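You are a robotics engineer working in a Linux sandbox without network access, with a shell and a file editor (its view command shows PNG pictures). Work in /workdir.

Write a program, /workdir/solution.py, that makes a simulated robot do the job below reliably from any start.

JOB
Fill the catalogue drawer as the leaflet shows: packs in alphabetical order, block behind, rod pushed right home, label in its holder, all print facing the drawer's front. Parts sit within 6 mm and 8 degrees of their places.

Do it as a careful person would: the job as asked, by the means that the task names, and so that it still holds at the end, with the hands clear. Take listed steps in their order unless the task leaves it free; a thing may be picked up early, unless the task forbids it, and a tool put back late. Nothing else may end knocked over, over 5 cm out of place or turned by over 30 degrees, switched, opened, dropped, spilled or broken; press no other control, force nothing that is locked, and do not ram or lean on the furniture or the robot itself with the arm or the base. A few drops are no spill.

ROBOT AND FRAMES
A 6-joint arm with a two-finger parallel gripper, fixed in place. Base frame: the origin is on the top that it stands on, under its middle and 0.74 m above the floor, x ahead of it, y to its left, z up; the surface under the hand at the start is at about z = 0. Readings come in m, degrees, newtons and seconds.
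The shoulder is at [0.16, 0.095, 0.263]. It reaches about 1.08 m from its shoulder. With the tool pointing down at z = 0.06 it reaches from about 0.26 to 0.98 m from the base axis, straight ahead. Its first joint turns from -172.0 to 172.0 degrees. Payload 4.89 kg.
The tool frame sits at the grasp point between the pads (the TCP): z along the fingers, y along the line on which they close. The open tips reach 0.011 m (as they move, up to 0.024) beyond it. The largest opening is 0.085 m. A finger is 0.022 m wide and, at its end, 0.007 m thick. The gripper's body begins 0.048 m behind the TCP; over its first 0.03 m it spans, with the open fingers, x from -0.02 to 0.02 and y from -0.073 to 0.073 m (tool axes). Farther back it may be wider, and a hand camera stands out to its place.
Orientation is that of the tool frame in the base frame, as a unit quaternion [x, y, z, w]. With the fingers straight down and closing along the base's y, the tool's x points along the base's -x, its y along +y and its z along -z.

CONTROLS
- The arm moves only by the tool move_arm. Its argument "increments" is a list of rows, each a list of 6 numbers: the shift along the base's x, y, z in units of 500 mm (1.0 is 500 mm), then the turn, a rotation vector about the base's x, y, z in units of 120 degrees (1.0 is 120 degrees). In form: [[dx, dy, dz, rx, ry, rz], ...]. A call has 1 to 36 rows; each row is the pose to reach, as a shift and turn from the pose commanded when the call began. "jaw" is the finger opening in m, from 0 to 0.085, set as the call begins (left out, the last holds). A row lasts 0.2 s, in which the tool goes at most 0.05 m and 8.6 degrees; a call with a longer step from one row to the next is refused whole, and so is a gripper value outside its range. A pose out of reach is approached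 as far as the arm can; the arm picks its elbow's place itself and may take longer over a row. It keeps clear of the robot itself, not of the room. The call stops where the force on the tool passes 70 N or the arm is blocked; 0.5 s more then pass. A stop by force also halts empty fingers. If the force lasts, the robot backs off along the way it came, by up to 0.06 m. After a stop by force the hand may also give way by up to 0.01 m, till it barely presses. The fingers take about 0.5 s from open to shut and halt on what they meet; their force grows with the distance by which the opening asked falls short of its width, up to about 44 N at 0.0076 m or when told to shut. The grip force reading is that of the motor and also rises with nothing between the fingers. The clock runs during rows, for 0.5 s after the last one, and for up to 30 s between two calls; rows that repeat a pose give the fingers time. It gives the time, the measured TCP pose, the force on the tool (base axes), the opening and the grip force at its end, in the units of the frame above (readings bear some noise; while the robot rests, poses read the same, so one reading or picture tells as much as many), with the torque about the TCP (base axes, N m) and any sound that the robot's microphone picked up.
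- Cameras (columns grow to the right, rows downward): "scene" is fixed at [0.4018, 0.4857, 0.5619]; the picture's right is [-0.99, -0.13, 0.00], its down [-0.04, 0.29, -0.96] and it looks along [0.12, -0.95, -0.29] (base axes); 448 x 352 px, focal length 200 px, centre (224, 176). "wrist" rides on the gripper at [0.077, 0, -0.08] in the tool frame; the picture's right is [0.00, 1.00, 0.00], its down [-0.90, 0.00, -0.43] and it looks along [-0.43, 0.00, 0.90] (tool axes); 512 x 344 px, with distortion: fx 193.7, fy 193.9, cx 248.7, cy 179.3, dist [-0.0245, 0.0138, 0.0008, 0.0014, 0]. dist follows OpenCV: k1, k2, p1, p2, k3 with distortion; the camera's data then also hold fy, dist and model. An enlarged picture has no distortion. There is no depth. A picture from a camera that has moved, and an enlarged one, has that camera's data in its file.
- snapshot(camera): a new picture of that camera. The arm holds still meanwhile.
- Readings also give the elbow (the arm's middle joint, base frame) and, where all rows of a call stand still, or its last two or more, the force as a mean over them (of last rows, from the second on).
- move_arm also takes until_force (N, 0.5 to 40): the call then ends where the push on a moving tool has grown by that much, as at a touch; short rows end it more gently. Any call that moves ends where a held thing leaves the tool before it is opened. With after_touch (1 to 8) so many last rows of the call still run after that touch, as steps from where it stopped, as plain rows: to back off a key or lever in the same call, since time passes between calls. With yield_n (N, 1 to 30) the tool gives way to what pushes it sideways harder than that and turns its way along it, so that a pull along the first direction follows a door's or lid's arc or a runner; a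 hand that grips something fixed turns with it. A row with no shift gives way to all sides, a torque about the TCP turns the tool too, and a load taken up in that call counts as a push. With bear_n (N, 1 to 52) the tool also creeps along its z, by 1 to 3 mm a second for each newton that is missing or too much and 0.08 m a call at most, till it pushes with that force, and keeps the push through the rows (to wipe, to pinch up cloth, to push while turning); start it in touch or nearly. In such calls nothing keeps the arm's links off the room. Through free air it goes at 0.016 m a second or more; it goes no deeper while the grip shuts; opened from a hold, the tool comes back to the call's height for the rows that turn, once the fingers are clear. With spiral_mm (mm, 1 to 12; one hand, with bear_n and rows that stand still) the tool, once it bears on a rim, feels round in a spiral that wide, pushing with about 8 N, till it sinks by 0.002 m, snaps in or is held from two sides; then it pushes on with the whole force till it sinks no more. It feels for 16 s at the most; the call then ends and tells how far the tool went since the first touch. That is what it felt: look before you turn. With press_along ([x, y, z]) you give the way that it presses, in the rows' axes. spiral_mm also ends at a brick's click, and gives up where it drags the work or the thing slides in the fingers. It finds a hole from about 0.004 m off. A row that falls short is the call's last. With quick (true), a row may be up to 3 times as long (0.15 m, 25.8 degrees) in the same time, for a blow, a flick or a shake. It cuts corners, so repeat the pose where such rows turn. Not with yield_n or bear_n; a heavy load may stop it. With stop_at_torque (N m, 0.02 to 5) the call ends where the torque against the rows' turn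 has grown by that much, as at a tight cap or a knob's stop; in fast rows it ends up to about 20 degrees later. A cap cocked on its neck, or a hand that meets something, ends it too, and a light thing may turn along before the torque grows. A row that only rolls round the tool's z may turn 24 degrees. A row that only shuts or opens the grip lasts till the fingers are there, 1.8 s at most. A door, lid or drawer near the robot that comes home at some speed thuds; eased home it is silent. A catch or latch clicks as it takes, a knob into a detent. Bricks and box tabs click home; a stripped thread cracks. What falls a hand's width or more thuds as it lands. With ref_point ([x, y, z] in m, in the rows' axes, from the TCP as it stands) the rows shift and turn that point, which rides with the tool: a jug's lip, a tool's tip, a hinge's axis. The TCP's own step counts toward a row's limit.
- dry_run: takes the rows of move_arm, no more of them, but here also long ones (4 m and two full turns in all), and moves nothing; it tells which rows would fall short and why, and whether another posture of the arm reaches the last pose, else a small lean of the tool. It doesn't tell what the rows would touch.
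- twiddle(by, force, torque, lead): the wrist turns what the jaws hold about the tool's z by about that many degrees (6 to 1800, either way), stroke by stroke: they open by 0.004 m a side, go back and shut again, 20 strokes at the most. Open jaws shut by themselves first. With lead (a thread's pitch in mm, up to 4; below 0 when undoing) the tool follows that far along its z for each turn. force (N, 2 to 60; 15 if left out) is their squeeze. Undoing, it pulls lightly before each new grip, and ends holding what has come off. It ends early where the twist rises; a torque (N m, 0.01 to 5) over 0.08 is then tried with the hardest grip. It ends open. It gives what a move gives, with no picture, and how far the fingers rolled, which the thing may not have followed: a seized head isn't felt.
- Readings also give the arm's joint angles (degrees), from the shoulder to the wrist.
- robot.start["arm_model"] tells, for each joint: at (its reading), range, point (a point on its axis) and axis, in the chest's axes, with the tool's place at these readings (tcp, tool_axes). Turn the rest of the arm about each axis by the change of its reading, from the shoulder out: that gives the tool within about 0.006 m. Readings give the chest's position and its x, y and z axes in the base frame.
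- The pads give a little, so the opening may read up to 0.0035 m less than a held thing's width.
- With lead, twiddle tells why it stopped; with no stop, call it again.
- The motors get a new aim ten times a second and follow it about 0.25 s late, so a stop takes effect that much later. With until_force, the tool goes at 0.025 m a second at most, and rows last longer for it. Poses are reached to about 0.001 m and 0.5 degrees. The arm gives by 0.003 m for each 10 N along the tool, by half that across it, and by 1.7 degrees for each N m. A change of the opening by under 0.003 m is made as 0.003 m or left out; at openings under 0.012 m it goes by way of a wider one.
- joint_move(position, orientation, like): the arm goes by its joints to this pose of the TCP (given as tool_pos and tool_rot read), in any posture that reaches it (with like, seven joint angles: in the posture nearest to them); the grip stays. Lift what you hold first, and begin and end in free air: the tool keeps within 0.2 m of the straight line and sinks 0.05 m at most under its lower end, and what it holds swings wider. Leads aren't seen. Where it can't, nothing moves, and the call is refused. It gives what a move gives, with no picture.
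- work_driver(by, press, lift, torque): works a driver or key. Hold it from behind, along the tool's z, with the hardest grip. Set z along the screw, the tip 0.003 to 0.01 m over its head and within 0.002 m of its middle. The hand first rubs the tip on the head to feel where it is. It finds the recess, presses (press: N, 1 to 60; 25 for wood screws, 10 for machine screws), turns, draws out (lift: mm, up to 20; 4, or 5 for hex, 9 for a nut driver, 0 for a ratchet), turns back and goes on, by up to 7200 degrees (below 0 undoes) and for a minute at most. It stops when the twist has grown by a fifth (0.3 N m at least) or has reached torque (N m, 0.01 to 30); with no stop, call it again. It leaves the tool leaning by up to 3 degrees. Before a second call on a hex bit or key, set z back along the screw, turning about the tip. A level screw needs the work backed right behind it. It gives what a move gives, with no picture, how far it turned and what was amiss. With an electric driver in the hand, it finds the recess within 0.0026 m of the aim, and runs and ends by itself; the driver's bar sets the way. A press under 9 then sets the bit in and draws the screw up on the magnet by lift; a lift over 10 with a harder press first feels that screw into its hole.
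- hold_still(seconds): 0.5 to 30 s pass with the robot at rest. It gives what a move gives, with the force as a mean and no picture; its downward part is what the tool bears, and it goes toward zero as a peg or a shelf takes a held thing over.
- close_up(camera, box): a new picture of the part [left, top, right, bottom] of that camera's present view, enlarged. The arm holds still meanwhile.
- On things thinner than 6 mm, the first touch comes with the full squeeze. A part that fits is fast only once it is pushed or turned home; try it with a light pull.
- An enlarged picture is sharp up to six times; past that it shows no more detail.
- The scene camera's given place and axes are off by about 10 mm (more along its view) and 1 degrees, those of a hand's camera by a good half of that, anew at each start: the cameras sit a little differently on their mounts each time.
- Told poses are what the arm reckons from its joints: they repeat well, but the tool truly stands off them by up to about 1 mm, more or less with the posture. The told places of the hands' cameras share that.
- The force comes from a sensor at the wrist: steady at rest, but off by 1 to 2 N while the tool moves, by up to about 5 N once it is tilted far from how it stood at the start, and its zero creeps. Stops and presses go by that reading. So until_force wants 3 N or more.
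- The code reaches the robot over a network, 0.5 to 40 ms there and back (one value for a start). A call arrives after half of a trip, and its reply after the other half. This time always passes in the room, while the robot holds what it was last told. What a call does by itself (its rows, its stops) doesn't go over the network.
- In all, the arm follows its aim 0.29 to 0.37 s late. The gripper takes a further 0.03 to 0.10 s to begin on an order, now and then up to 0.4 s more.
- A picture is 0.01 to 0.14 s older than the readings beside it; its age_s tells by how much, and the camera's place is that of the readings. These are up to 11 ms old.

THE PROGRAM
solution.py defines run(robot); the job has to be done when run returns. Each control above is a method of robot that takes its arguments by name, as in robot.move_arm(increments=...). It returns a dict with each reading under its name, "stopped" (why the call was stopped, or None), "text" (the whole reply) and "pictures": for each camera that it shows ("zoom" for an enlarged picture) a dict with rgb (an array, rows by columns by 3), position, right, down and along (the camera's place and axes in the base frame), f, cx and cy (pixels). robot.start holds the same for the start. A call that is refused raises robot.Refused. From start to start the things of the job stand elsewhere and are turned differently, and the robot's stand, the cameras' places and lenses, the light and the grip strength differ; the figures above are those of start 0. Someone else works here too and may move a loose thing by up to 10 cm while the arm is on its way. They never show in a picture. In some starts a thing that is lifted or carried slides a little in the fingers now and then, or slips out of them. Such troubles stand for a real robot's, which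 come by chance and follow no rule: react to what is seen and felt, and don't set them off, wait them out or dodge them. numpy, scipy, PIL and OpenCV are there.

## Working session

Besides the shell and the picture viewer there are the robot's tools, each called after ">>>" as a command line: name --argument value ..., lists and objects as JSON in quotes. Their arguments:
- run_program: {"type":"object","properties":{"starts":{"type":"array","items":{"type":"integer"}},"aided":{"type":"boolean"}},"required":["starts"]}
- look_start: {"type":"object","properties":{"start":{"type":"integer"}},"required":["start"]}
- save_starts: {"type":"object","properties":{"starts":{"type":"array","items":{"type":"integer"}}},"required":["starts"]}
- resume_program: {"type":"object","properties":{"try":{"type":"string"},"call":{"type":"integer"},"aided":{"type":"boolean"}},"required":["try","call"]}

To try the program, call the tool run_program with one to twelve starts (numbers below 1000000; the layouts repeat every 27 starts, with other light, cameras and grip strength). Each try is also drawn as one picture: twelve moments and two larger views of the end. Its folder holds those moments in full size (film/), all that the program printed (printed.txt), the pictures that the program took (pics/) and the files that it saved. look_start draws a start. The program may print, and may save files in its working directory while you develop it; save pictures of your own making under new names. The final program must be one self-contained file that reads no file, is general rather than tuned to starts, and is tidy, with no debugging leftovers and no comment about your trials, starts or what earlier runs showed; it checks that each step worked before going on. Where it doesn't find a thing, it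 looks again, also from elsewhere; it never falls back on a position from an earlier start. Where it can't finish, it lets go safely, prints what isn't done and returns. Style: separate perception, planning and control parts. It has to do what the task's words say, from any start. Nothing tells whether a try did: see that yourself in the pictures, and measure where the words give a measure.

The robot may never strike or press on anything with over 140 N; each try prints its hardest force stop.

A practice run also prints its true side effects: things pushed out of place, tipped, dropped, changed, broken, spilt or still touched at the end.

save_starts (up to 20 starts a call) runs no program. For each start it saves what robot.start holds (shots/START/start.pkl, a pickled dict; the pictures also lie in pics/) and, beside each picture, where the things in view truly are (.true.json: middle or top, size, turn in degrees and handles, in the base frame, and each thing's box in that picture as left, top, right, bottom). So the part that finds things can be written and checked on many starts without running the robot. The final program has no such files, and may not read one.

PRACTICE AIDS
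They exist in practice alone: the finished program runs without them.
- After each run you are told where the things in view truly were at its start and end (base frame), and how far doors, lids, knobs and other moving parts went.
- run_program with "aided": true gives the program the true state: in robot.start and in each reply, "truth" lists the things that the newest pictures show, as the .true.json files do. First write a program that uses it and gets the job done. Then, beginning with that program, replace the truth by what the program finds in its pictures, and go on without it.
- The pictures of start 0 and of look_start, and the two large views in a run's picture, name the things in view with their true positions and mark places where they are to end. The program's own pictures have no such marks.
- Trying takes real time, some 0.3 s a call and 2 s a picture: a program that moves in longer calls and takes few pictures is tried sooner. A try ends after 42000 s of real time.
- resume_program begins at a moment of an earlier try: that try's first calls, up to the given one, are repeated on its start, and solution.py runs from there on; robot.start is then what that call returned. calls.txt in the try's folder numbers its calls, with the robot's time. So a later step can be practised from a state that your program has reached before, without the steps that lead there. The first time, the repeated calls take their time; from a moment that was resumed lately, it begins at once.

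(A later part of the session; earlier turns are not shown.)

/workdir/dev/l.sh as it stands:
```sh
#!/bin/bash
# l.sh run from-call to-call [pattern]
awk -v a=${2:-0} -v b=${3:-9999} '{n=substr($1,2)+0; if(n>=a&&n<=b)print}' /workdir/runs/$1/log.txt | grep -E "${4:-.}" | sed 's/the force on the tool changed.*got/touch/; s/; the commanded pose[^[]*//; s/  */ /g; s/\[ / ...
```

>>> resume_program --try "048_start123" --call 363 --aided true

```text
start 123: the program ran to its end; ended at 1227 s after 327 calls; force stops 1, the hardest at 90 N; side effects: none; picture: runs/053_start123/film.png
truly, at the start (base frame, m): oak catalogue drawer middle [0.264, 0.481, 0.048], turned 2.0 degrees; red card pack middle [0.404, 0.272, 0.046], turned -88.0 degrees; yellow card pack middle [0.179, 0.908, 0.046], turned -106.0 degrees; green card pack middle [0.484, 0.707, 0.046], turned -81.0 degrees; blue card pack middle [0.194, 0.657, 0.046], turned 134.0 degrees; purple card pack middle [0.399, 0.906, 0.046], turned -97.0 degrees; follower block middle [0.361, 0.694, 0.048], turned 169.0 degrees; brass card rod middle [0.064, 0.217, 0.02], turned -20.0 degrees; drawer label middle [0.359, 0.114, 0.022], turned -85.0 degrees; catalogue leaflet middle [0.591, 0.401, 0.133], turned -98.0 degrees; slotted label stand middle [0.359, 0.114, 0.007], turned -85.0 degrees; rod rest middle [0.063, 0.216, 0.012], turned -110.0 degrees
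truly, at the end (base frame, m): oak catalogue drawer middle [0.264, 0.485, 0.048], turned 2.0 degrees; red card pack middle [0.267, 0.439, 0.052], turned 2.0 degrees; yellow card pack middle [0.266, 0.463, 0.052], turned 2.0 degrees; green card pack middle [0.265, 0.487, 0.052], turned 2.0 degrees; blue card pack middle [0.263, 0.514, 0.052], turned 2.0 degrees; purple card pack middle [0.263, 0.538, 0.052], turned 2.0 degrees; follower block middle [0.261, 0.562, 0.054], turned -178.0 degrees; brass card rod middle [0.265, 0.486, 0.017], turned 2.0 degrees; drawer label middle [0.267, 0.405, 0.081], turned 3.0 degrees; catalogue leaflet middle [0.591, 0.401, 0.133], turned -98.0 degrees; slotted label stand middle [0.359, 0.114, 0.007], turned -85.0 degrees; rod rest middle [0.062, 0.217, 0.012], turned -110.0 degrees
The drawer is filled.
```

```bash
cd /workdir && dev/l.sh $(ls runs | tail -1) 0 999 | grep -v STOP | cut -c1-140 | head -60
```

```text
[3 676] accept label [0.82] [358.96 113.46 22.01] -84.9 T[359. 114. 22.] y-85.0 t0
[6 679] accept label [0.6] [359. 113.46 22.01] -84.7 T[359. 114. 22.] y-85.0 t0
[9 689] gripped label 0.002 [-0.1 0.4 0.3] [-0.14 -0.05 -0.5 0.02 -0.16 -0.16]
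[14 696] accept drawer [0.55] [264.3 485.15 48.37] 2.1 T[264. 485. 48.] y2.0 t0
[14 696] SETDOWN label [0.27 0.29 0. ] [0. -0.24 0.97]
[19 711] END real 28 cpu 2 R[1.4 31.6 52. ] y0.0 t0 R[0.2 55.7 52. ] y0.0 t0 R[0.1 79.7 52. ] y0.0 t0 R[0. 106.7 52. ] y0.0 t0 R[0.9 131.7 5
[19 711] STEP fit_label cpu 2
[26 720] REJECT label [0.11 0.09 0.08] [344.43 106.97 22. ] -90.0 T[266. 311. 1.] y2.0 t90
[29 724] REJECT label [0.16 0.15 0.1 ] [334.83 106.63 1. ] -90.0 [0. 1. 0.] T[266. 311. 1.] y2.0 t90
[32 730] accept label [0.65 0.64 0.52] [265.43 311.81 1.01] 2.1 [-0. 1. 0.] T[266. 311. 1.] y2.0 t90
[41 740] accept3 label [0.64] [265.39 311.52 1.23] 2.3 [-0.01 1. -0.01] T[266. 311. 1.] y2.0 t90
[44 744] accept label [0.72] [265.32 311.52 1.02] 2.1 [-0. 1. 0.] T[266. 311. 1.] y2.0 t90
[47 747] accept label [0.68] [265.78 310.97 1.02] 2.1 [0. -1. 0.] T[266. 311. 1.] y2.0 t90
[53 762] gripped label 0.0 [-1.2 -1.3 8.5] [-0.28 -0.13 -1.8 -0.12 0.23 -0.1 ]
[54 764] SETBACK the fingers missed the label
[59 771] accept label [0.63] [264.63 309.93 1.03] 2.0 [-0. -1. 0.] T[265. 310. 1.] y2.0 t90
[68 782] accept3 label [0.78] [264.75 309.68 1.32] 2.0 [0. -1. -0.] T[265. 310. 1.] y2.0 t90
[71 786] accept label [0.64] [264.73 309.59 1.03] 2.0 [-0. -1. 0.] T[265. 310. 1.] y2.0 t90
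[74 789] accept label [0.63] [265.05 309.53 1.04] 2.0 [0. -1. 0.] T[265. 310. 1.] y2.0 t90
[80 808] gripped label 0.0 [-2. -0.3 7.9] [-0.17 -0.1 -1.98 0.23 0. -0.34]
[81 810] SETBACK the fingers missed the label
[86 817] accept label [0.64] [264.73 308.34 1.04] 1.9 [-0. -1. 0.] T[265. 308. 1.] y2.0 t90
[95 828] accept3 label [0.82] [264.84 308.27 1.24] 2.1 [-0.01 -1. -0. ] T[265. 308. 1.] y2.0 t90
[98 832] accept label [0.64] [264.7 308.42 1.05] 1.9 [-0. -1. 0.] T[265. 308. 1.] y2.0 t90
[101 837] accept label [0.78] [265.14 308.01 1.06] 2.0 [-0. -1. 0.] T[265. 308. 1.] y2.0 t90
[107 852] gripped label 0.0581 [-1.1 0.7 -0.5] [0.52 0.02 0.12 -0.08 -0.08 -0.17]
[108 854] SETDOWN label [0.24 0.26 0. ] [0. -1. 0.]
[115 866] accept label [0.72] [235.04 278.26 1. ] 2.0 [0. -1. 0.] T[235. 279. 1.] y2.0 t90
[124 878] accept3 label [0.76] [234.89 278.4 1.45] 2.1 [-0. -1. -0.] T[235. 279. 1.] y2.0 t90
[127 882] accept label [0.67] [234.57 278.22 1.01] 2.1 [-0. -1. 0.] T[235. 279. 1.] y2.0 t90
[130 885] accept label [0.7] [234.74 278.72 1.02] 2.1 [-0. -1. 0.] T[235. 279. 1.] y2.0 t90
[132 894] SETBACK the fingers met something on the way to the label
[137 901] accept label [0.63] [234.96 278.21 1.02] 2.1 [0. -1. 0.] T[235. 279. 1.] y2.0 t90
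[146 915] accept3 label [0.77] [234.74 278.24 0.92] 2.1 [-0. -1. -0.] T[235. 279. 1.] y2.0 t90
[149 919] accept label [0.64] [234.3 278.58 1.02] 2.0 [-0. -1. 0.] T[235. 279. 1.] y2.0 t90
[152 923] accept label [0.62] [234.64 278.29 1.03] 2.1 [-0. -1. 0.] T[235. 279. 1.] y2.0 t90
[154 932] SETBACK the fingers met something on the way to the label
[159 939] accept label [0.66] [234.74 278.27 1.03] 2.1 [-0. -1. 0.] T[235. 279. 1.] y2.0 t90
[168 953] accept3 label [0.73] [234.87 278.44 1.41] 2.0 [-0. -1. 0.] T[235. 279. 1.] y2.0 t90
[171 957] accept label [0.65] [234.6 278.24 1.03] 2.1 [-0. -1. 0.] T[235. 279. 1.] y2.0 t90
[174 959] accept label [0.65] [234.71 278.37 1.04] 2.1 [0. -1. 0.] T[235. 279. 1.] y2.0 t90
[180 974] gripped label 0.032 [-1.6 -0.9 -0.1] [0.1 -0.24 -1.58 0.23 0.23 -0.08]
[181 975] SETDOWN label [0.21 0.26 0. ] [0. -1. 0.]
[188 986] accept label [0.31] [221.01 268.92 1. ] 2.1 [0. -1. 0.] T[233. 270. 1.] y2.0 t90
[197 999] accept3 label [0.74] [233.22 269.46 1.22] 2.0 [0. -1. 0.] T[233. 270. 1.] y2.0 t90
[200 1003] accept label [0.64] [233.06 269.54 1.01] 2.0 [0. -1. 0.] T[233. 270. 1.] y2.0 t90
[203 1005] accept label [0.63] [233.24 269.32 1.02] 2.1 [0. -1. 0.] T[233. 270. 1.] y2.0 t90
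[209 1021] gripped label 0.0316 [-0.9 0.6 0.3] [0.01 0.28 -0.06 -0.01 -0.3 0.06]
[210 1022] SETDOWN label [0.2 0.25 0. ] [0. -1. 0.]
[217 1034] accept label [0.64] [203.13 269.48 1.01] 2.1 [-0. -1. 0.] T[203. 270. 1.] y2.0 t90
[226 1046] accept3 label [0.76] [203.21 269.28 1.05] 2.2 [0. -1. -0.01] T[203. 270. 1.] y2.0 t90
[229 1049] accept label [0.63] [202.94 269.42 1.01] 2.1 [-0. -1. 0.] T[203. 270. 1.] y2.0 t90
[232 1053] accept label [0.67] [203.17 268.88 1.02] 2.1 [-0. -1. 0.] T[203. 270. 1.] y2.0 t90
[238 1070] gripped label 0.0581 [-1.3 0.9 -0.1] [-1.32 -0.02 -0.69 -0.09 -0. 0.05]
[242 1080] SOUND heard: thud
[242 1080] SETBACK the label slipped out of the fingers
[249 1089] REJECT label [0.11 0.08 0.06] [344.06 107.19 22. ] -90.0 T[375. 414. 1.] y3.0 t90
[252 1093] REJECT label [0.15 0.13 0.12] [334.93 106.54 1. ] -90.1 [-0. 1. 0.] T[375. 414. 1.] y3.0 t90
[255 1098] accept label [0.66 0.64 0.52] [374.83 414.15 1.01] 3.2 [-0. 1. 0.] T[375. 414. 1.] y3.0 t90
[264 1108] accept3 label [0.66] [374.68 413.82 1.16] 3.1 [-0.01 1. -0.02] T[375. 414. 1.] y3.0 t90
```

```bash
cd /workdir && ls && ls dev && wc -l src/*.py && cat dev/l.sh dev/o.sh dev/db.sh dev/build.sh dev/rb.sh
```

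```text
dev
pics
runs
shots
solution.py
src
start0
base0.py
build.sh
collect.py
db.sh
ed.py
fing.py
from.sh
hist.py
hooks.py
l.sh
lab.sh
layouts.py
lib.py
measure.py
mont.py
o.sh
off.pkl
ortho0.py
rb.sh
showdata.py
slips.py
src_v2
t_cal.py
t_col.py
t_find.py
t_fing.py
t_hand.py
t_hand2.py
t_lab.py
t_lab2.py
t_plan.py
t_route.py
t_survey.py
t_v.py
tri.py
x_chaos.py
x_drawer.py
x_main.py
x_resume.py
   122 src/a_head.py
   349 src/b_shapes.py
   465 src/c_vision.py
   539 src/d_plan.py
   387 src/e_control.py
   471 src/f_job.py
  2333 total
#!/bin/bash
# l.sh run from-call to-call [pattern]
awk -v a=${2:-0} -v b=${3:-9999} '{n=substr($1,2)+0; if(n>=a&&n<=b)print}' /workdir/runs/$1/log.txt | grep -E "${4:-.}" | sed 's/the force on the tool changed.*got/touch/; s/; the commanded pose[^[]*//; s/  */ /g; s/\[ /[/g; s/stopped in //' | cut -c1-200
#!/bin/bash
# o.sh NNN: overview of a batch
cd /workdir; for d in runs/$1_*; do r=$(basename $d); echo "== $r"; dev/l.sh $r 0 9999 'SETBACK|CHAOS|Error|askew|DRAG|SHORT' | cut -c1-100 | uniq -f2 -c | sed 's/^ *1 //' | head -${2:-14}; grep END $d/log.txt | sed 's/ y0.0 t0//g; s/  */ /g; s/\[ /[/g'; done
#!/bin/bash
cd /workdir; dev/build.sh dev/hooks.py dev/x_main.py "$@"; sed -i 's/range(15, -1, -1)/range(6, -1, -1)/' solution.py
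#!/bin/bash
# build.sh [extra files]: no argument gives the clean program
cd /workdir
if [ $# = 0 ]; then cat src/[a-z]_*.py | grep -v '#DEV' > solution.py; else cat src/[a-z]_*.py "$@" > solution.py; fi
python -c "import ast;ast.parse(open('solution.py').read())"
#!/bin/bash
/workdir/dev/build.sh dev/hooks.py dev/x_main.py dev/x_resume.py "$@" /tmp/x.py
```

```bash
cd /workdir && cat src/a_head.py src/b_shapes.py
```

```text
"""Fill a catalogue drawer: five card packs, the follower block, the rod, the label.

Parts of this file: geometry, shapes, perception, planning, control, the job.
Lengths are in metres and angles in degrees; a pose is a 4 x 4 matrix.
"""
import contextlib
import copy
import functools
import itertools

import cv2
import numpy as np
from scipy.spatial import ConvexHull
from scipy.spatial.transform import Rotation

MM = 0.001
UP = np.array([0.0, 0.0, 1.0])


class Setback(Exception):
    """A step did not work; it may be tried again once the things in doubt have been found anew."""

    def __init__(self, reason, *in_doubt):
        super().__init__(reason)
        self.in_doubt = in_doubt


# ============================================================================
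# Geometry
# ============================================================================

def frame(rotation=None, position=(0.0, 0.0, 0.0)):
    pose = np.eye(4)
    if rotation is not None:
        pose[:3, :3] = rotation
    pose[:3, 3] = position
    return pose


def shift(x=0.0, y=0.0, z=0.0):
    return frame(position=(x, y, z))


def turn(axis, degrees):
    i, j = {"x": (1, 2), "y": (2, 0), "z": (0, 1)}[axis]
    c, s = np.cos(np.radians(degrees)), np.sin(np.radians(degrees))
    pose = np.eye(4)
    pose[i, i], pose[i, j], pose[j, i], pose[j, j] = c, -s, s, c
    return pose


def inverse(pose):
    return np.linalg.inv(pose)


def apply(pose, points):
    return np.asarray(points) @ pose[:3, :3].T + pose[:3, 3]


def from_twist(twist):
    """Pose of a shift (m) and a rotation vector (radians)."""
    return frame(cv2.Rodrigues(np.array(twist[3:], float))[0], twist[:3])


def to_twist(pose):
    return np.r_[pose[:3, 3], Rotation.from_matrix(pose[:3, :3]).as_rotvec()]


def adjoint(pose):
    """Carries a small twist from the pose's own frame to its parent's."""
    rotation = pose[:3, :3]
    lever = np.cross(np.eye(3), pose[:3, 3]) @ rotation
    return np.block([[rotation, lever], [np.zeros((3, 3)), rotation]])


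def apart(first, second):
    """Distance and angle between two poses."""
    chord = np.linalg.norm(first[:3, :3] - second[:3, :3]) / np.sqrt(8)
    return np.linalg.norm(first[:3, 3] - second[:3, 3]), 2 * np.degrees(np.arcsin(min(chord, 1.0)))


def blend(first, second, share):
    twist = to_twist(inverse(first) @ second)
    return first @ from_twist(twist * share)


def bearing(vector):
    return np.degrees(np.arctan2(vector[1], vector[0]))


def wrap(degrees):
    return (degrees + 180.0) % 360.0 - 180.0


def unit(vector):
    return np.asarray(vector) / (np.linalg.norm(vector, axis=-1, keepdims=True) + 1e-12)


def about(pivot, move):
    """The move, carried out in the pivot's frame."""
    return pivot @ move @ inverse(pivot)


def upright(pose):
    """The pose set level on the table."""
    return shift(*pose[:2, 3]) @ turn("z", bearing(pose[:3, 0]))


DOWN = turn("y", 180)


class Boxes:
    """Solid boxes, given as pairs of a pose and the (low, high) corners of boxes in it."""

    def __init__(self, solids):
        self.backs = np.array([inverse(pose @ frame(position=box.mean(0))) for pose, boxes in solids for box in boxes])
        self.halves = np.vstack([(boxes[:, 1] - boxes[:, 0]) / 2 for _, boxes in solids])

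    def distances(self, points):
        """From each point to the nearest box; below zero inside it."""
        beyond = np.abs(self.backs[:, :3, :3] @ points.T + self.backs[:, :3, 3:]) - self.halves[..., None]
        return (np.sqrt((beyond.clip(0) ** 2).sum(1)) + beyond.max(1).clip(None, 0)).min(0)


# ============================================================================
# Shapes. Drawn in millimetres: x is the long side, print faces -y, z is up.
# ============================================================================

class Shape:
    """Solid boxes, outline points and coloured surface spots of a rigid thing."""

    def __init__(self, spacing):
        self.spacing = spacing
        self.solids = np.zeros((0, 2, 3))
        self.points, self.tangents = np.zeros((0, 3)), np.zeros((0, 3))
        self.radii, self.glossy = np.zeros(0), np.zeros(0, bool)
        self.spots, self.materials, self.is_sheet = np.zeros((0, 3)), [], False

    def line(self, start, end, radii=(0, 0), glossy=False, spacing=None):
        start, end = np.array(start, float), np.array(end, float)
        count = max(1, round(np.linalg.norm(end - start) / (spacing or self.spacing)))
        share = (np.arange(count) + 0.5) / count
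        self.points = np.vstack([self.points, (start + np.outer(share, end - start)) * MM])
        self.tangents = np.vstack([self.tangents, np.tile(unit(end - start), (count, 1))])
        self.radii = np.r_[self.radii, (radii[0] + share * (radii[1] - radii[0])) * MM]
        self.glossy = np.r_[self.glossy, np.full(count, glossy)]

    def path(self, *corners, **style):
        for start, end in zip(corners, corners[1:]):
            self.line(start, end, **style)

    def solid(self, xs, ys, zs):
        self.solids = np.vstack([self.solids, [np.sort(np.array([xs, ys, zs], float)).T * MM]])
        return self

    def box(self, xs, ys, zs, **style):
        self.solid(xs, ys, zs)
        for i, j in itertools.product((0, 1), repeat=2):
            self.line((xs[0], ys[i], zs[j]), (xs[1], ys[i], zs[j]), **style)
            self.line((xs[i], ys[0], zs[j]), (xs[i], ys[1], zs[j]), **style)
            self.line((xs[i], ys[j], zs[0]), (xs[i], ys[j], zs[1]), **style)

    def ring(self, y, z, radius, count=10):
        angles = np.linspace(0, 2 * np.pi, count + 1)
        radius /= np.cos(np.pi / count)
        self.path(*[(radius * np.cos(a), y, z + radius * np.sin(a)) for a in angles], spacing=4 * radius)

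    def barrel(self, start, end, first, last, spacing=None):
        """Both flanks of a round brass piece with these radii at its ends."""
        for side in (-1, 1):
            self.line(start, end, (side * first, side * last), True, spacing)

    def paint(self, material, xs, ys, zs):
        spots = np.array(list(itertools.product(xs, ys, zs))) * MM
        self.spots = np.vstack([self.spots, spots])
        self.materials += [material] * len(spots)

    @property
    def corners(self):
        return np.array(list(itertools.product(*zip(self.solids[:, 0].min(0), self.solids[:, 1].max(0)))))

    @property
    def middle(self):
        return self.corners.mean(0)

    @property
    def radius(self):
        return np.linalg.norm(self.corners[0] - self.middle)


PACK_COLOURS = ("red", "yellow", "green", "blue", "purple")  # A-D, E-H, I-M, N-R, S-Z
PACK_THICKNESS, PACK_HEIGHT, BLOCK_HEIGHT = 24 * MM, 76 * MM, 96 * MM
FLOOR, INNER_FRONT, INNER_BACK, FRONT_HEIGHT = 6 * MM, 18 * MM, 169.3 * MM, 96 * MM
HOLE_HEIGHT, HOLDER_SEAT, HOLDER_MIDDLE = 17 * MM, 65 * MM, -1.85 * MM
ROD_HALF, KNOB_LENGTH, LABEL_WIDTH, LABEL_HEIGHT = 97 * MM, 18 * MM, 58 * MM, 32 * MM


def tab_place(rank):
    """The tab on the front cover steps to the right with the pack's rank in the alphabet."""
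    return (25 * rank - 50) * MM


def pack_shape(rank):
    shape, colour, tab = Shape(4), PACK_COLOURS[rank], tab_place(rank) / MM
    shape.box((-62.5, 62.5), (-12, 12), (0, 76))
    shape.solid((tab - 12.4, tab + 12.4), (-12, -9.8), (75, 92))
    for y in (-12, -9.8):
        shape.path((tab - 12.4, y, 76), (tab - 12.4, y, 92), (tab + 12.4, y, 92), (tab + 12.4, y, 76))
    for side in (-1, 1):
        y = side * 10.5
        shape.path((-62.5, y, 0), (-62.5, y, 76), (62.5, y, 76), (62.5, y, 0))
        shape.ring(side * 12, 11, 4, 8)
    for z in (27, 31):
        shape.path((-62.6, -12, z), (62.6, -12, z), (62.6, 12, z), (-62.6, 12, z), (-62.6, -12, z), spacing=8)
    shape.path((-27.7, -12, 38.7), (27.7, -12, 38.7), (27.7, -12, 68.8), (-27.7, -12, 68.8), (-27.7, -12, 38.7))
    shape.paint("cards", range(-56, 57, 14), (-4, 4), [76])
    shape.paint("cards", (-62.5, 62.5), [0], (15, 45, 65))
    shape.paint(colour, (-55, -40, 40, 55), (-12, 12), (15, 42, 55, 68))
    shape.paint(colour, (-24, 24), [12], (43, 50, 57, 64))
    shape.paint("paper", (-24, 24), [-12], (43, 50, 57, 64))
    shape.paint(colour, (tab - 6, tab + 6), [-9.8], (81, 87))
    return shape


def block_shape():
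    shape = Shape(4)
    shape.box((-62.5, 62.5), (-12, 12), (0, 52))
    shape.box((-15.8, 15.8), (-8.6, 8.6), (52, 95.6), glossy=True)
    shape.paint("walnut", (-55, -42, -28, 28, 42, 55), (-5, 5), [52])
    shape.paint("walnut", range(-54, 55, 27), (-12, 12), (20, 42))
    shape.paint("brass", (-9, 0, 9), [0], [96])
    shape.paint("brass", (-8, 8), (-9, 9), (62, 74, 86))
    shape.paint("brass", (-16, 16), [0], (62, 74, 86))
    return shape


def drawer_shape():
    """The origin is at the foot of the front's outer face."""
    shape = Shape(6)
    shape.box((-76, 76), (0, 18), (0, 96), spacing=4)
    shape.box((-65, 65), (169.3, 177.3), (0, 58))
    shape.solid((-66, 66), (17, 170), (0, 5.5))
    shape.path((-65, 18, 5.5), (65, 18, 5.5), (65, 169.3, 5.5), (-65, 169.3, 5.5), (-65, 18, 5.5), spacing=12)
    shape.box((-30, 30), (-5.4, 0), (61, 65))
    for side in (-1, 1):
        shape.box((side * 65, side * 72), (18, 177.3), (0, 58))
        shape.box((side * 30, side * 34), (-5.4, 0), (65, 95), spacing=4)
        shape.box((side * 25, side * 30), (-5.4, -3.7), (65, 94))
    shape.solid((-8, 8), (-22, -12), (40, 56))
    shape.ring(-19, 48, 10, 12)
    shape.ring(-0.2, 17, 7, 12)
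    shape.ring(-0.2, 17, 3.15, 8)
    shape.paint("front", range(-66, 67, 12), [9], [96])
    shape.paint("front", (-64, -48, 48, 64), [0], (25, 50, 75))
    shape.paint("front", (-50, -20, 20, 50), [18], (65, 85))
    shape.paint("oak", (-68.5, 68.5), range(30, 170, 25), [58])
    shape.paint("oak", range(-50, 51, 25), [173.3], [58])
    shape.paint("oak", (-35, 0, 35), (55, 95, 135), [6])
    shape.paint("brass", (-3, 3), [-17], [57.5])
    return shape


def rod_shape():
    """The point is at +x, the knob at -x."""
    shape = Shape(2.5)
    for wide, high in ((5.5, 5.5), (7.3, 3), (3, 7.3)):
        shape.solid((-95, -81), (-wide, wide), (-high, high))
    shape.solid((-97, -79), (-4, 4), (-4, 4))
    shape.solid((-79, 96.5), (-0.4, 0.4), (-0.4, 0.4))
    shape.barrel((-95, 0, 0), (-81, 0, 0), 8, 8, 1.2)
    shape.barrel((-76, 0, 0), (92, 0, 0), 2.36, 2.36, 3.5)
    shape.barrel((92, 0, 0), (97, 0, 0), 2.36, 0.75, 0.6)
    for x, radius in ((-97, 6), (-95, 8), (-81, 8), (-79, 6)):
        shape.path(*[(x, radius * np.cos(a), radius * np.sin(a)) for a in np.linspace(0, 2 * np.pi, 21)], glossy=True)
    shape.paint("brass", range(-70, 93, 9), [0], [0.5])
    shape.paint("brass", (-93, -88, -83), (-4.5, 0, 4.5), [6])
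    return shape


def rest_shape():
    shape = Shape(4)
    shape.box((-70, 70), (-17, 17), (0, 6))
    for end in (-1, 1):
        shape.solid((end * 60, end * 67), (-9, 9), (6, 17.4))
        for side in (-1, 1):
            shape.box((end * 60, end * 67), (side * 3.2, side * 9), (6, 23))
    shape.paint("brown", range(-54, 55, 18), (-11, 11), [6])
    return shape


def label_shape():
    shape = Shape(2)
    shape.is_sheet = True
    shape.box((-29, 29), (-1, 1), (0, 32))
    shape.line((-29, -1, 26), (29, -1, 26))
    shape.paint("cards", range(-26, 27, 13), [0], [32])
    shape.paint("paper", (-26, 26), (-1, 1), (10, 15, 20))
    shape.paint("paper", range(-24, 25, 12), (-1, 1), (3.5, 23))
    shape.paint("paper", range(-24, 25, 8), [1], [29])
    shape.paint("red", range(-24, 25, 8), [-1], [29])
    return shape


def stand_shape():
    shape = Shape(3)
    shape.box((-24, 24), (-16, 16), (0, 5.5))
    for side in (-1, 1):
        shape.box((-24, 24), (side * 1.3, side * 9), (5.5, 12.7))
    shape.paint("brown", (-18, -6, 6, 18), (-12, 12), [5.5])
    shape.paint("brown", (-18, -6, 6, 18), (-6, 6), [12.7])
    return shape


def leaflet_shape():
    """The sheet lies in z = 0; the solid also stands for the easel under it."""
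    shape = Shape(12).solid((-210, 210), (0, 305), (-190, 0))
    shape.path((-210, 0, 0), (210, 0, 0), (210, 305, 0), (-210, 305, 0), (-210, 0, 0))
    shape.paint("paper", range(-200, 201, 50), (8, 85, 160, 240, 290), [0])
    return shape


def tip_reach(gap):
    """How far the fingertips stand beyond the TCP at this opening."""
    return np.sqrt(0.0571 ** 2 - (gap / 2 - 0.0058) ** 2) - 0.0328


def hand_shape(gap):
    """The gripper in the tool frame, with the edges of its pads."""
    shape, half, tip = Shape(1.5), gap / 2 / MM + 0.2, tip_reach(gap) / MM
    for side in (-1, 1):
        shape.solid((-11, 11), (side * half, side * (half + 6.7)), (tip - 37.5, tip))
        shape.solid((-8, 8), (side * (half + 6), side * (half + 15)), (tip - 45, tip - 5))
        shape.solid((-20, 20), (side * (half + 2), side * (half + 36)), (-75, tip - 38))
        shape.solid((-20, 20), (side * min(half + 2, half / 2 + 4), side * 74), (-90, tip - 55))
        shape.line((-11, side * half, tip - 36), (-11, side * half, tip - 4))
        shape.line((-8, side * half, tip - 0.2), (8, side * half, tip - 0.2), spacing=0.8)
        shape.line((11, side * (half + 1.55), tip - 30), (11, side * (half + 1.55), tip - 4))
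        shape.line((11, side * (half + 6.7), tip - 30), (11, side * (half + 6.7), tip - 4))
    return shape.solid((-20, 20), (-30, 30), (-90, -57))


FLAT = (shift(z=12 * MM) @ turn("x", 90), shift(z=12 * MM) @ turn("x", -90))
ON_END = (shift(z=62.5 * MM) @ turn("y", 90), shift(z=62.5 * MM) @ turn("y", -90))
FACE_UP, FACE_DOWN = shift(z=MM) @ turn("x", -90), shift(z=MM) @ turn("x", 90)
ALL_SLANTS = tuple(turn("x", lean) @ turn("z", spin) for lean in range(0, 181, 18) for spin in
                   np.linspace(0, 360, max(1, 4 * round(5 * np.sin(np.radians(lean)))), endpoint=False))


def half_turns(height):
    return tuple(about(shift(z=height / 2), turn(axis, 180)) for axis in "xyz")


class Thing:
    """A named thing, and where it was last seen.

    stances and fallen are the ways in which it rests on the table, slants those in which it may
    lie against something; lookalikes are the turns that leave most of its outline as it is.
    """

    def __init__(self, name, shape, marks, stances=(np.eye(4),), fallen=(), slants=(), lookalikes=(), enough=0.4):
        self.name, self.shape, self.marks, self.stances, self.fallen = name, shape, marks, stances, fallen
        self.slants, self.lookalikes, self.enough = slants, lookalikes, enough
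        self.pose = self.holder = self.lost_at = None

    @property
    def middle(self):
        return apply(self.pose, self.shape.middle)

    @property
    def is_in_holder(self):
        if self.holder is None or self.holder.pose is None:
            return False
        distance, angle = apart(self.pose, self.holder.pose @ self.stances[0])
        return distance < 8 * MM and abs(angle - 90) > 85

    def lose(self):
        """Forgets the pose, all but the place on the table."""
        if self.pose is not None:
            self.lost_at, self.pose = self.middle * (1, 1, 0), None


class World:
    """Everything on the table that the job is about."""

    def __init__(self):
        self.drawer = Thing("drawer", drawer_shape(), ("front", "oak"), enough=0.3)
        self.packs = [Thing(f"{colour} pack", pack_shape(rank), (colour, colour, "cards"), fallen=FLAT + ON_END,
                            slants=ALL_SLANTS, lookalikes=half_turns(PACK_HEIGHT))
                      for rank, colour in enumerate(PACK_COLOURS)]
        self.block = Thing("block", block_shape(), ("walnut", "brass"), fallen=(FLAT[0], ON_END[0]), slants=ALL_SLANTS)
        self.rod = Thing("rod", rod_shape(), ("brass",), (shift(z=20 * MM), shift(z=5.3 * MM) @ turn("y", 1.85)),
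                         slants=[turn("y", pitch) for pitch in range(-48, 49, 6)], enough=0.33)
        self.rest = Thing("rod rest", rest_shape(), ("brown",))
        self.label = Thing("label", label_shape(), ("paper",), (shift(z=6 * MM), FACE_UP), (FACE_DOWN,), ALL_SLANTS)
        self.stand = Thing("label stand", stand_shape(), ("brown",))
        self.leaflet = Thing("leaflet", leaflet_shape(), ("paper", "paper", "walnut"), (turn("x", 60),))
        self.plinth = Thing("robot stand", Shape(10).solid((-153, 153), (-218, 132), (83, 104)), ())
        self.plinth.shape.solid((-5, 125), (-65, 65), (100, 330))
        self.plinth.pose = np.eye(4)
        self.loose = [*self.packs, self.block, self.rest, self.rod, self.stand, self.label]
        self.things = [self.drawer, self.leaflet, self.plinth, *self.loose]
        self.rod.holder, self.label.holder = self.rest, self.stand
        self.filed, self.table = [], None

    @property
    def rod_depth(self):
        """How far the rod's point is past the face of the drawer's front."""
        return apply(inverse(self.drawer.pose) @ self.rod.pose, (ROD_HALF, 0, 0))[1]

    def put(self, thing, pose):
        """Notes a new pose; the drawer takes its contents along."""
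        if thing is self.drawer:
            for part in self.filed:
                part.pose = pose @ inverse(thing.pose) @ part.pose
        thing.pose = pose

    def with_(self, thing):
        """The thing and those that it lies in or holds."""
        for group in ([self.drawer, *self.filed], [self.rod, self.rest], [self.label, self.stand]):
            if thing in group:
                return group
        return [thing]

    def loose_near(self, place):
        return [thing for thing in self.loose if thing.pose is not None and thing not in self.filed
                and np.linalg.norm(thing.middle - place) < thing.shape.radius + 0.11]

    def solids(self, *but):
        return [(thing.pose, thing.shape.solids) for thing in self.things
                if thing.pose is not None and thing not in but]

    def figure(self, thing):
        """The thing's shape and the solids that may hide it; the drawer's contents count as its own."""
        contents, shape = self.filed if thing is self.drawer else [], copy.copy(thing.shape)
        for part in contents:
            boxes = np.sort(apply(inverse(thing.pose) @ part.pose, part.shape.solids), axis=1)
            shape.solids = np.vstack([shape.solids, boxes])
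        return shape, self.solids(thing, *contents)

    def bounds(self):
        """The pole on the robot's stand, a ceiling for the arm, and the wall behind the leaflet."""
        bounds = [(np.eye(4), np.array([[[-0.115, -0.195, 0], [-0.065, -0.145, 1.5]], [[-2, -2, 0.92], [2, 2, 2]]]))]
        if self.leaflet.pose is not None:
            bounds.append((upright(self.leaflet.pose), np.array([[[-2, 0.19, 0], [2, 0.6, 2]]])))
        return bounds

    def in_work_area(self, places, margin=0.2):
        """Before the arm and in its reach, round the things of the job, and neither on nor behind the leaflet."""
        inside = (np.linalg.norm(places[..., :2], axis=-1) < 1.2) & (places[..., 0] > -0.12)
        if self.drawer.pose is not None:
            inside &= np.linalg.norm(places - self.drawer.middle, axis=-1) < 0.75
        if self.leaflet.pose is not None:
            local = apply(inverse(upright(self.leaflet.pose)), places)
            inside &= local[..., 1] < np.where(np.abs(local[..., 0]) < 0.22, -0.012, 0.15)
        if self.table is not None:
            inside &= (places[..., :2] @ self.table[:, :2].T + self.table[:, 2]).max(-1) < margin
        return inside

    def mark_table(self):
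        """The table is known to reach at least as far as things stand on it."""
        self.table = ConvexHull([thing.middle[:2] for thing in self.things if thing.pose is not None]).equations

    def is_plausible(self, thing, pose):
        """The leaflet faces the drawer; all else lies in the work area, on something and not inside it."""
        if thing is self.leaflet:
            return apply(inverse(upright(pose)), self.drawer.middle)[1] < 0
        points = apply(pose, thing.shape.points)
        gaps = Boxes(self.figure(thing)[1]).distances(points)
        borne = points[:, 2].min() < 4.5 * MM or gaps.min() < 8 * MM or thing.holder and thing.holder.pose is None
        return (borne and np.mean(gaps < -0.5 * MM) < 0.2 and points[:, 2].min() > -6 * MM
                and self.in_work_area(apply(pose, thing.shape.middle)))
```

```bash
cd /workdir && cat src/e_control.py
```

```text
# ============================================================================
# Control
# ============================================================================

def paced(poses, speed):
    """Rows that run through the poses, in runs short enough for one call that start and end gently."""
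    lengths = np.array([apart(*pair) for pair in zip(poses, poses[1:])]) / (0.2 * speed, 7.5)
    clock = np.r_[0, np.cumsum(lengths.max(1) + 1e-9)]
    runs = int(max(clock[-1] / 32, lengths[:, 1].sum() / 21)) + 1
    count = int(np.ceil(clock[-1] / runs)) + 2
    paces = np.minimum(np.minimum(np.arange(1, count + 1), np.arange(count, 0, -1)), 3)
    for run_ in range(runs):
        places = np.interp((run_ + np.cumsum(paces) / paces.sum()) * clock[-1] / runs, clock, range(len(poses)))
        yield [blend(poses[int(place)], poses[min(int(place) + 1, len(poses) - 1)], place % 1) for place in places]


class Arm:
    """Sends the robot its moves, and keeps the pose last commanded and the last readings."""

    def __init__(self, robot, planner):
        self.robot, self.planner = robot, planner
        self.held = self.grip = self.as_taken = self.in_hand = None
        self.read(robot.start)
        self.aim = self.pose

    def read(self, reply):
        self.pose = frame(Rotation.from_quat(reply["tool_rot"]).as_matrix(), reply["tool_pos"])
        self.gap, self.force = reply["finger_gap"], np.array(reply["force"])
        if self.held:
            self.held.pose = self.pose @ self.in_hand

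    def increments(self, rows):
        """The rows as the robot takes them; the rotation vector runs on past a half turn."""
        increments, last = [], np.zeros(3)
        for row in rows:
            vector = Rotation.from_matrix(row[:3, :3] @ self.aim[:3, :3].T).as_rotvec(degrees=True)
            last = min(vector, vector - 360 * unit(vector), key=lambda choice: np.linalg.norm(choice - last))
            increments.append(np.r_[(row[:3, 3] - self.aim[:3, 3]) / 0.5, last / 120].tolist())
        return increments

    def can_run(self, route):
        """Asks the robot whether it can take this route without meeting itself."""
        rows = route[::-(1 + len(route) // 30)][::-1]
        try:
            return "would fall short" not in self.robot.dry_run(increments=self.increments(rows))["text"]
        except self.robot.Refused:
            return False

    def send(self, rows, **options):
        """One call of the robot. Returns why it was stopped, or None."""
        try:
            reply = self.robot.move_arm(increments=self.increments(rows), **options)
        except self.robot.Refused as refusal:
            raise Setback(f"a move was refused ({refusal})") from refusal
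        self.read(reply)
        if "bear_n" in options or reply["stopped"] and "measured" in reply["stopped"]:
            self.aim = self.pose
        elif reply["stopped"]:
            passed = [blend(first, second, share) for first, second in zip([self.aim, *rows], rows)
                      for share in np.linspace(0, 1, 12)]
            self.aim = min(passed, key=lambda pose: apart(pose, self.pose)[0])
        else:
            self.aim = rows[-1]
        distance, angle = apart(self.aim, self.pose)
        if distance > 3 * MM or angle > 3:
            log('SHORT', round(distance, 4), round(angle, 1), self.planner.kinematics.joints(self.aim, False), reply['joint angles'], reply['text'][:300].replace(chr(10), '|'))  #DEV
            if np.linalg.norm(self.force) < 6:
                self.aim = self.pose
            return reply["stopped"] or "the arm fell short"
        return reply["stopped"]

    def follow(self, legs, speed, **options):
        """Runs through each leg, a list of poses, without a halt. Returns why it was stopped, or None."""
        calls, last = [[]], self.aim
        for leg in legs:
            for rows in paced([last, *leg], speed):
                if calls[-1] and (len(calls[-1]) + len(rows) > 36 or apart(calls[-1][0], rows[-1])[1] > 60):
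                    calls.append([])
                calls[-1] += rows
            last = leg[-1]
        for rows in calls:
            stopped = self.send(rows, **options)
            if self.held and self.gap < 0.45 * self.grip.width:
                lost, self.held = self.held, None
                lost.lose()
                raise Setback(f"the {lost.name} slipped out of the fingers", lost)
            if stopped:
                return stopped
        return None

    def move(self, poses, speed=0.22, **options):
        """Along straight lines from pose to pose."""
        stopped = self.follow([[pose] for pose in poses], speed, **options)
        if stopped:
            raise Setback(stopped)

    def feel(self, poses, force=5, speed=0.025):
        """Moves slowly. Returns whether something was touched on the way."""
        return bool(self.follow([[pose] for pose in poses], speed, until_force=force))

    def rub(self, axes, reaches):
        """Bears down lightly and slides about in a figure of eight, this far along these two axes."""
        rows = [frame(position=axes @ (np.sin([2 * angle, angle]) * reaches)) @ self.aim
                for angle in np.linspace(0, 2 * np.pi, 21)[1:]]
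        self.send(rows, bear_n=3, press_along=[0, 0, -1])

    def set_jaw(self, opening):
        self.send([self.aim] * 3, jaw=float(np.clip(opening, 0, OPEN)))

    def room(self):
        return self.planner.room(self.gap, self.held, self.in_hand)

    def rise(self):
        """Up to cruising height."""
        room = self.room()
        lack = CRUISE - room.lowest(self.aim)
        if lack > 0.004:
            margin = min(room.clearance(self.aim), 0) - 2 * MM
            self.move(room.way_out(self.aim, margin) or [shift(z=lack) @ self.aim], 0.08)

    def spread(self):
        """Opens empty fingers fully, clear of the table, so that they leave the view free."""
        if not self.held and self.gap < OPEN - 0.005:
            self.rise()
            self.set_jaw(OPEN)

    def go(self, *poses):
        """To the first of these poses at cruising height to which there is a free way."""
        self.rise()
        routes = (route for pose in poses for route in itertools.islice(self.room().routes(self.aim, pose), 12))
        first = next(routes, None)
        if first is None:
            raise Setback("the arm finds no free way")
        route = next(filter(self.can_run, itertools.chain([first], routes)), first)
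        stopped = self.follow([route], 0.22)
        if stopped:
            raise Setback(stopped)
        if len(route) > 6:
            self.aim = blend(self.aim, self.pose, 0.25)

    def settle(self, pose, point, backing):
        """Brings a point of the tool frame closely to its place, coming from the backing side each time."""
        aim = pose
        for _ in range(5):
            self.move([frame(position=backing) @ aim, aim], 0.02)
            miss = apply(pose, point) - apply(self.pose, point)
            miss -= unit(backing) * (miss @ unit(backing))
            if np.linalg.norm(miss) < 0.3 * MM:
                break
            aim = frame(position=0.9 * miss) @ aim


class Scout:
    """Points the hand camera at things and keeps their poses in the world up to date."""

    def __init__(self, robot, world, planner, arm):
        self.robot, self.world, self.planner, self.arm = robot, world, planner, arm
        self.lens = Lens(robot.start["pictures"]["wrist"], arm.pose)
        self.wide, self.fingers = [], None

    def shoot(self, points=None):
        """The camera's whole view, or a close-up that holds these points."""
        if points is None:
            picture = self.robot.snapshot(camera="wrist")["pictures"]["wrist"]
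        else:
            box = self.lens.window(self.arm.pose, points)
            picture = self.robot.close_up(camera="wrist", box=box)["pictures"]["zoom"]
        shot = Shot(picture, self.lens, self.arm.pose, self.arm.gap)
        self.lens.mounts.append(inverse(shot.tool) @ shot.told)
        return shot

    def look(self, thing, target, **wishes):
        """Brings the camera to a place from which it sees this point of the thing."""
        self.arm.spread()
        target = np.maximum(target, (-np.inf, -np.inf, 0.025))
        screens = [solid for solid in self.world.solids(self.arm.held, *self.world.with_(thing))
                   if not hidden(target[None], target + MM * UP, [solid])[0]]
        views = self.planner.views(self.arm.room(), self.arm.aim, self.lens.mount, target, screens, **wishes)
        self.arm.go(*itertools.islice(views, 8))

    def face(self, thing, pose, focus=None, **wishes):
        """A close-up of the thing, thought to have this pose, from a place chosen for it."""
        if thing.shape.is_sheet:
            wishes = {"wanted": UP - 0.55 * pose[:3, 1] * (1, 1, 0), "distance": 0.25}
        self.look(thing, apply(pose, thing.shape.middle if focus is None else focus), **wishes)
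        return self.shoot(apply(pose, thing.shape.corners))

    def surround(self, thing, place):
        """Close-ups from three sides of a place where the thing may lie."""
        shots = []
        for heading in (60, 180, 300):
            self.look(thing, place, wanted=(turn("z", heading) @ turn("y", 28))[:3, 2])
            shots.append(self.shoot(place + max(thing.shape.radius + 0.02, 0.07) * np.vstack([np.eye(3), -np.eye(3)])))
        return shots

    def sweep(self, offset=0):
        """Wide pictures of the whole table."""
        headings = np.arange(-78, 79 - offset, 26) + offset
        self.wide = []
        for heading in headings[::-1] if self.arm.pose[1, 3] > 0 else headings:
            with contextlib.suppress(Setback):
                self.arm.go(*self.planner.lookouts(heading))
            self.wide.append(self.shoot())

    def survey(self):
        """Finds the larger things, and roughly the camera's place on the hand."""
        world = self.world
        self.sweep()
        self.lens.learn_table(self.wide)
        self.fingers = self.shoot(apply(self.arm.pose, [(0, y, z) for y in (-0.062, 0.062) for z in (-0.02, 0.012)]))
        calibrate_on_fingers(self.fingers)
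        for thing in (world.drawer, world.leaflet, *world.packs, world.block):
            thing.pose = next(iter(find(self.wide, thing, world, thing.stances)), None)
            if world.drawer.pose is None:
                raise Setback("the drawer is not to be found")
        self.locate(world.drawer)

    def calibrate(self):
        """Finds the camera's true place on the hand from four views of the drawer."""
        drawer = self.world.drawer
        heading = bearing(-self.arm.pose[:3, 0])
        shots = [self.face(drawer, drawer.pose, heading=heading + spin, distance=distance)
                 for spin, distance in ((0, 0.21), (100, 0.4), (180, 0.21), (280, 0.4))]
        pose = calibrate_on_thing(self.fingers, shots, drawer.shape, drawer.pose, self.world.solids(drawer))
        if pose is None:
            raise Setback("the drawer did not stay in its place while it was looked at", drawer)
        drawer.pose = pose

    def take_stock(self):
        """Looks closely at each loose thing; the small ones are found only now."""
        for thing in self.world.loose:
            if not self.is_there(thing):
                thing.pose = None
                self.seek(thing, thing.stances)
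        self.world.mark_table()

    def adopt(self, thing, shots, poses, enough, tolerance=0):
        """Takes the best of these poses for the thing's own, if the shots bear it out."""
        shape, solids = self.world.figure(thing)
        fits = [(likeness(shots, shape, pose @ half, solids, tolerance), pose @ half) for pose in poses
                for half in (np.eye(4), *thing.lookalikes) if self.world.is_plausible(thing, pose @ half)]
        score, pose = max(fits, key=lambda fit: fit[0], default=(0, None))
        DEV['fits'] = fits  #DEV
        if score > enough:
            self.world.put(thing, pose)
        return score > enough

    def accept(self, thing, shot, found, enough):
        """The same for what a search of one shot has found."""
        shape, solids = self.world.figure(thing)
        poses = [refine([shot], shape, pose, pivot, [0.003, 0.003, 0.0008 * shape.radius, 0.0005, 0.0005, 0.03], solids)
                 for _, pose, pivot in found[:3]]
        return self.adopt(thing, [shot], poses, enough)

    def track(self, thing, shot=None):
        """Looks from here whether the thing is still about where it was; if so, updates its pose."""
        shot = shot or self.shoot(apply(thing.pose, thing.shape.corners))
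        shape, solids = self.world.figure(thing)
        seed = (thing.pose, level_pivot(shape, thing.pose))
        return self.accept(thing, shot, search([shot], shape, [seed], on_table(0.014, 8), solids), thing.enough - 0.1)

    def confirm(self, thing, shot=None):
        if not self.track(thing, shot):
            raise Setback(f"the {thing.name} is not where it was", thing)

    def is_there(self, thing):
        """Goes to see whether the thing is about where it is thought to be."""
        with contextlib.suppress(Setback):
            return thing.pose is not None and self.track(thing, self.face(thing, thing.pose))
        return False

    def seek(self, thing, stances):
        """Looks closely at each place where the wide pictures may show the thing."""
        world = self.world
        shape, solids = world.figure(thing)
        likely = find(self.wide, thing, world, stances)[:4]
        if thing.holder and thing.holder.pose is not None:
            likely[:0] = [thing.holder.pose @ turn("z", heading) @ thing.stances[0] for heading in (0, 180)]
        for pose in likely:
            with contextlib.suppress(Setback):
                shot, place = self.face(thing, pose), apply(pose, thing.shape.middle)
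                found = search_round([shot], shape, place, stances, solids)
                if self.accept(thing, shot, found, thing.enough) and self.verify(thing):
                    return True
        return False

    def verify(self, thing):
        """One view does not tell whether a loose thing lies level; more views do."""
        return not thing.slants or thing.is_in_holder or self.study(thing, thing.middle)

    def study(self, thing, place):
        """Sees from three sides whether the thing rests as it was thought to, or else lies askew near this place."""
        shots, (shape, solids), thought = self.surround(thing, place), self.world.figure(thing), thing.pose
        enough = thing.enough + 0.1
        if thought is not None and self.adopt(thing, shots, fit_freely(shots, shape, [thought], solids), enough, MM):
            low, high = (np.sort(apply(pose, shape.points)[:, 2]) for pose in (thought, thing.pose))
            if (high - low).max() < 2.5 * MM and apart(thought, thing.pose)[1] < 90:
                thing.pose = thought
            return True
        thing.pose = None
        place = colour_centre(shots, thing, self.world, place)
        log('askew at', place * 1000)  #DEV
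        return self.adopt(thing, shots, search_askew(shots, shape, place, thing.slants, solids), enough, MM)

    def hunt(self, thing):
        """Looks for a thing that is gone: nearby, then all over the table. Returns whether it was found."""
        world = self.world
        unlike = [other for other in world.things if other is not world.leaflet and thing.marks[0] not in other.marks]
        if thing.lost_at is not None:
            self.look(thing, thing.lost_at, distance=0.35)
        self.wide = [self.shoot()]
        for offset in (None, 13, 0):
            if offset is not None:
                self.sweep(offset)
            if self.seek(thing, thing.stances + thing.fallen):
                return True
            for place in colour_peaks(self.wide, thing, world, 0.05, world.solids(*unlike), 2 * bool(thing.slants)):
                with contextlib.suppress(Setback):
                    if self.study(thing, place):
                        return True
        return False

    def locate(self, thing):
        """Finds the thing anew, and those that have moved with it or that it has struck."""
        if thing.pose is not None:
            thing.lost_at = thing.middle * (1, 1, 0)
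            if self.is_there(thing) and self.verify(thing):
                return
        if thing is not self.world.drawer:
            thing.pose = None
        gone = [thing]
        for other in self.world.loose_near(thing.lost_at) if thing.lost_at is not None else ():
            if not self.is_there(other):
                other.lose()
                gone.insert(0 if other is thing.holder else len(gone), other)
        if thing not in [other for other in gone if self.hunt(other)]:
            raise Setback(f"the {thing.name} is not to be found", thing)

    def check_hand(self):
        """Measures how the held thing sits between the pads. Returns whether it was recognised there."""
        arm, thing = self.arm, self.arm.held
        points = apply(arm.as_taken, thing.shape.points)
        parts, slips, least = [points[:, 0] > -0.02], PART_SLIPS, 0
        if thing is self.world.rod:
            parts, slips, least = [side * thing.shape.points[:, 0] > 0.075 for side in (1, -1)], ROD_SLIPS, 3.5 * MM
        shots = [self.shoot(apply(arm.pose, points[part])) for part in parts]
        in_hand, score = fit_in_hand(shots, thing.shape, arm.as_taken, slips)
        DEV['hand'] = score, shots, in_hand  #DEV
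        if score < 0.21:
            return False
        arm.in_hand = in_hand if np.abs(apply(in_hand, thing.shape.points) - points).max() > least else arm.as_taken
        thing.pose = arm.pose @ arm.in_hand
        return True

    def check_print(self):
        """Sets the label's pose so that its printed side is where it is seen, or else underneath."""
        label = self.world.label
        for side in (label.pose, label.pose @ turn("z", 180)):
            shot = self.face(label, side)
            self.track(label, shot)
            poses = [label.pose @ half for half in (np.eye(4), *half_turns(LABEL_HEIGHT))]
            for pose in poses:
                if stripe_shows(shot, pose):
                    label.pose = pose
                    return
        label.pose = max(poses, key=lambda pose: pose[2, 1])
        if label.pose[2, 1] < 0.2:
            raise Setback("the label's print is not to be seen", label)

    def view_drawer(self, focus, wanted=UP):
        """Looks at this point of the drawer from the wanted side, both in the drawer's frame."""
        drawer = self.world.drawer
        self.confirm(drawer, self.face(drawer, drawer.pose, focus, wanted=drawer.pose[:3, :3] @ wanted))

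    def measure(self, thing, place, spans, pivot=np.eye(4)):
        """From here: how the thing stands against its place in the drawer, or None if it is not near there."""
        expected, solids = self.world.drawer.pose @ place, self.world.solids(thing)
        shot = self.shoot(apply(expected, thing.shape.corners))
        pose = search([shot], thing.shape, [(expected, pivot)], spans, solids, steps=8)[0][1]
        pose = refine([shot], thing.shape, pose, pivot, np.array(spans) / 3 + 1e-4, solids)
        log('measure', thing.name, round(likeness([shot], thing.shape, pose, solids), 2), tw(inverse(expected) @ pose), rel(thing.name)); draw(shot, [(thing.shape, pose)], 'in', solids)  #DEV
        if likeness([shot], thing.shape, pose, solids) < 0.2:
            return None
        thing.pose = pose
        return inverse(expected) @ pose
```

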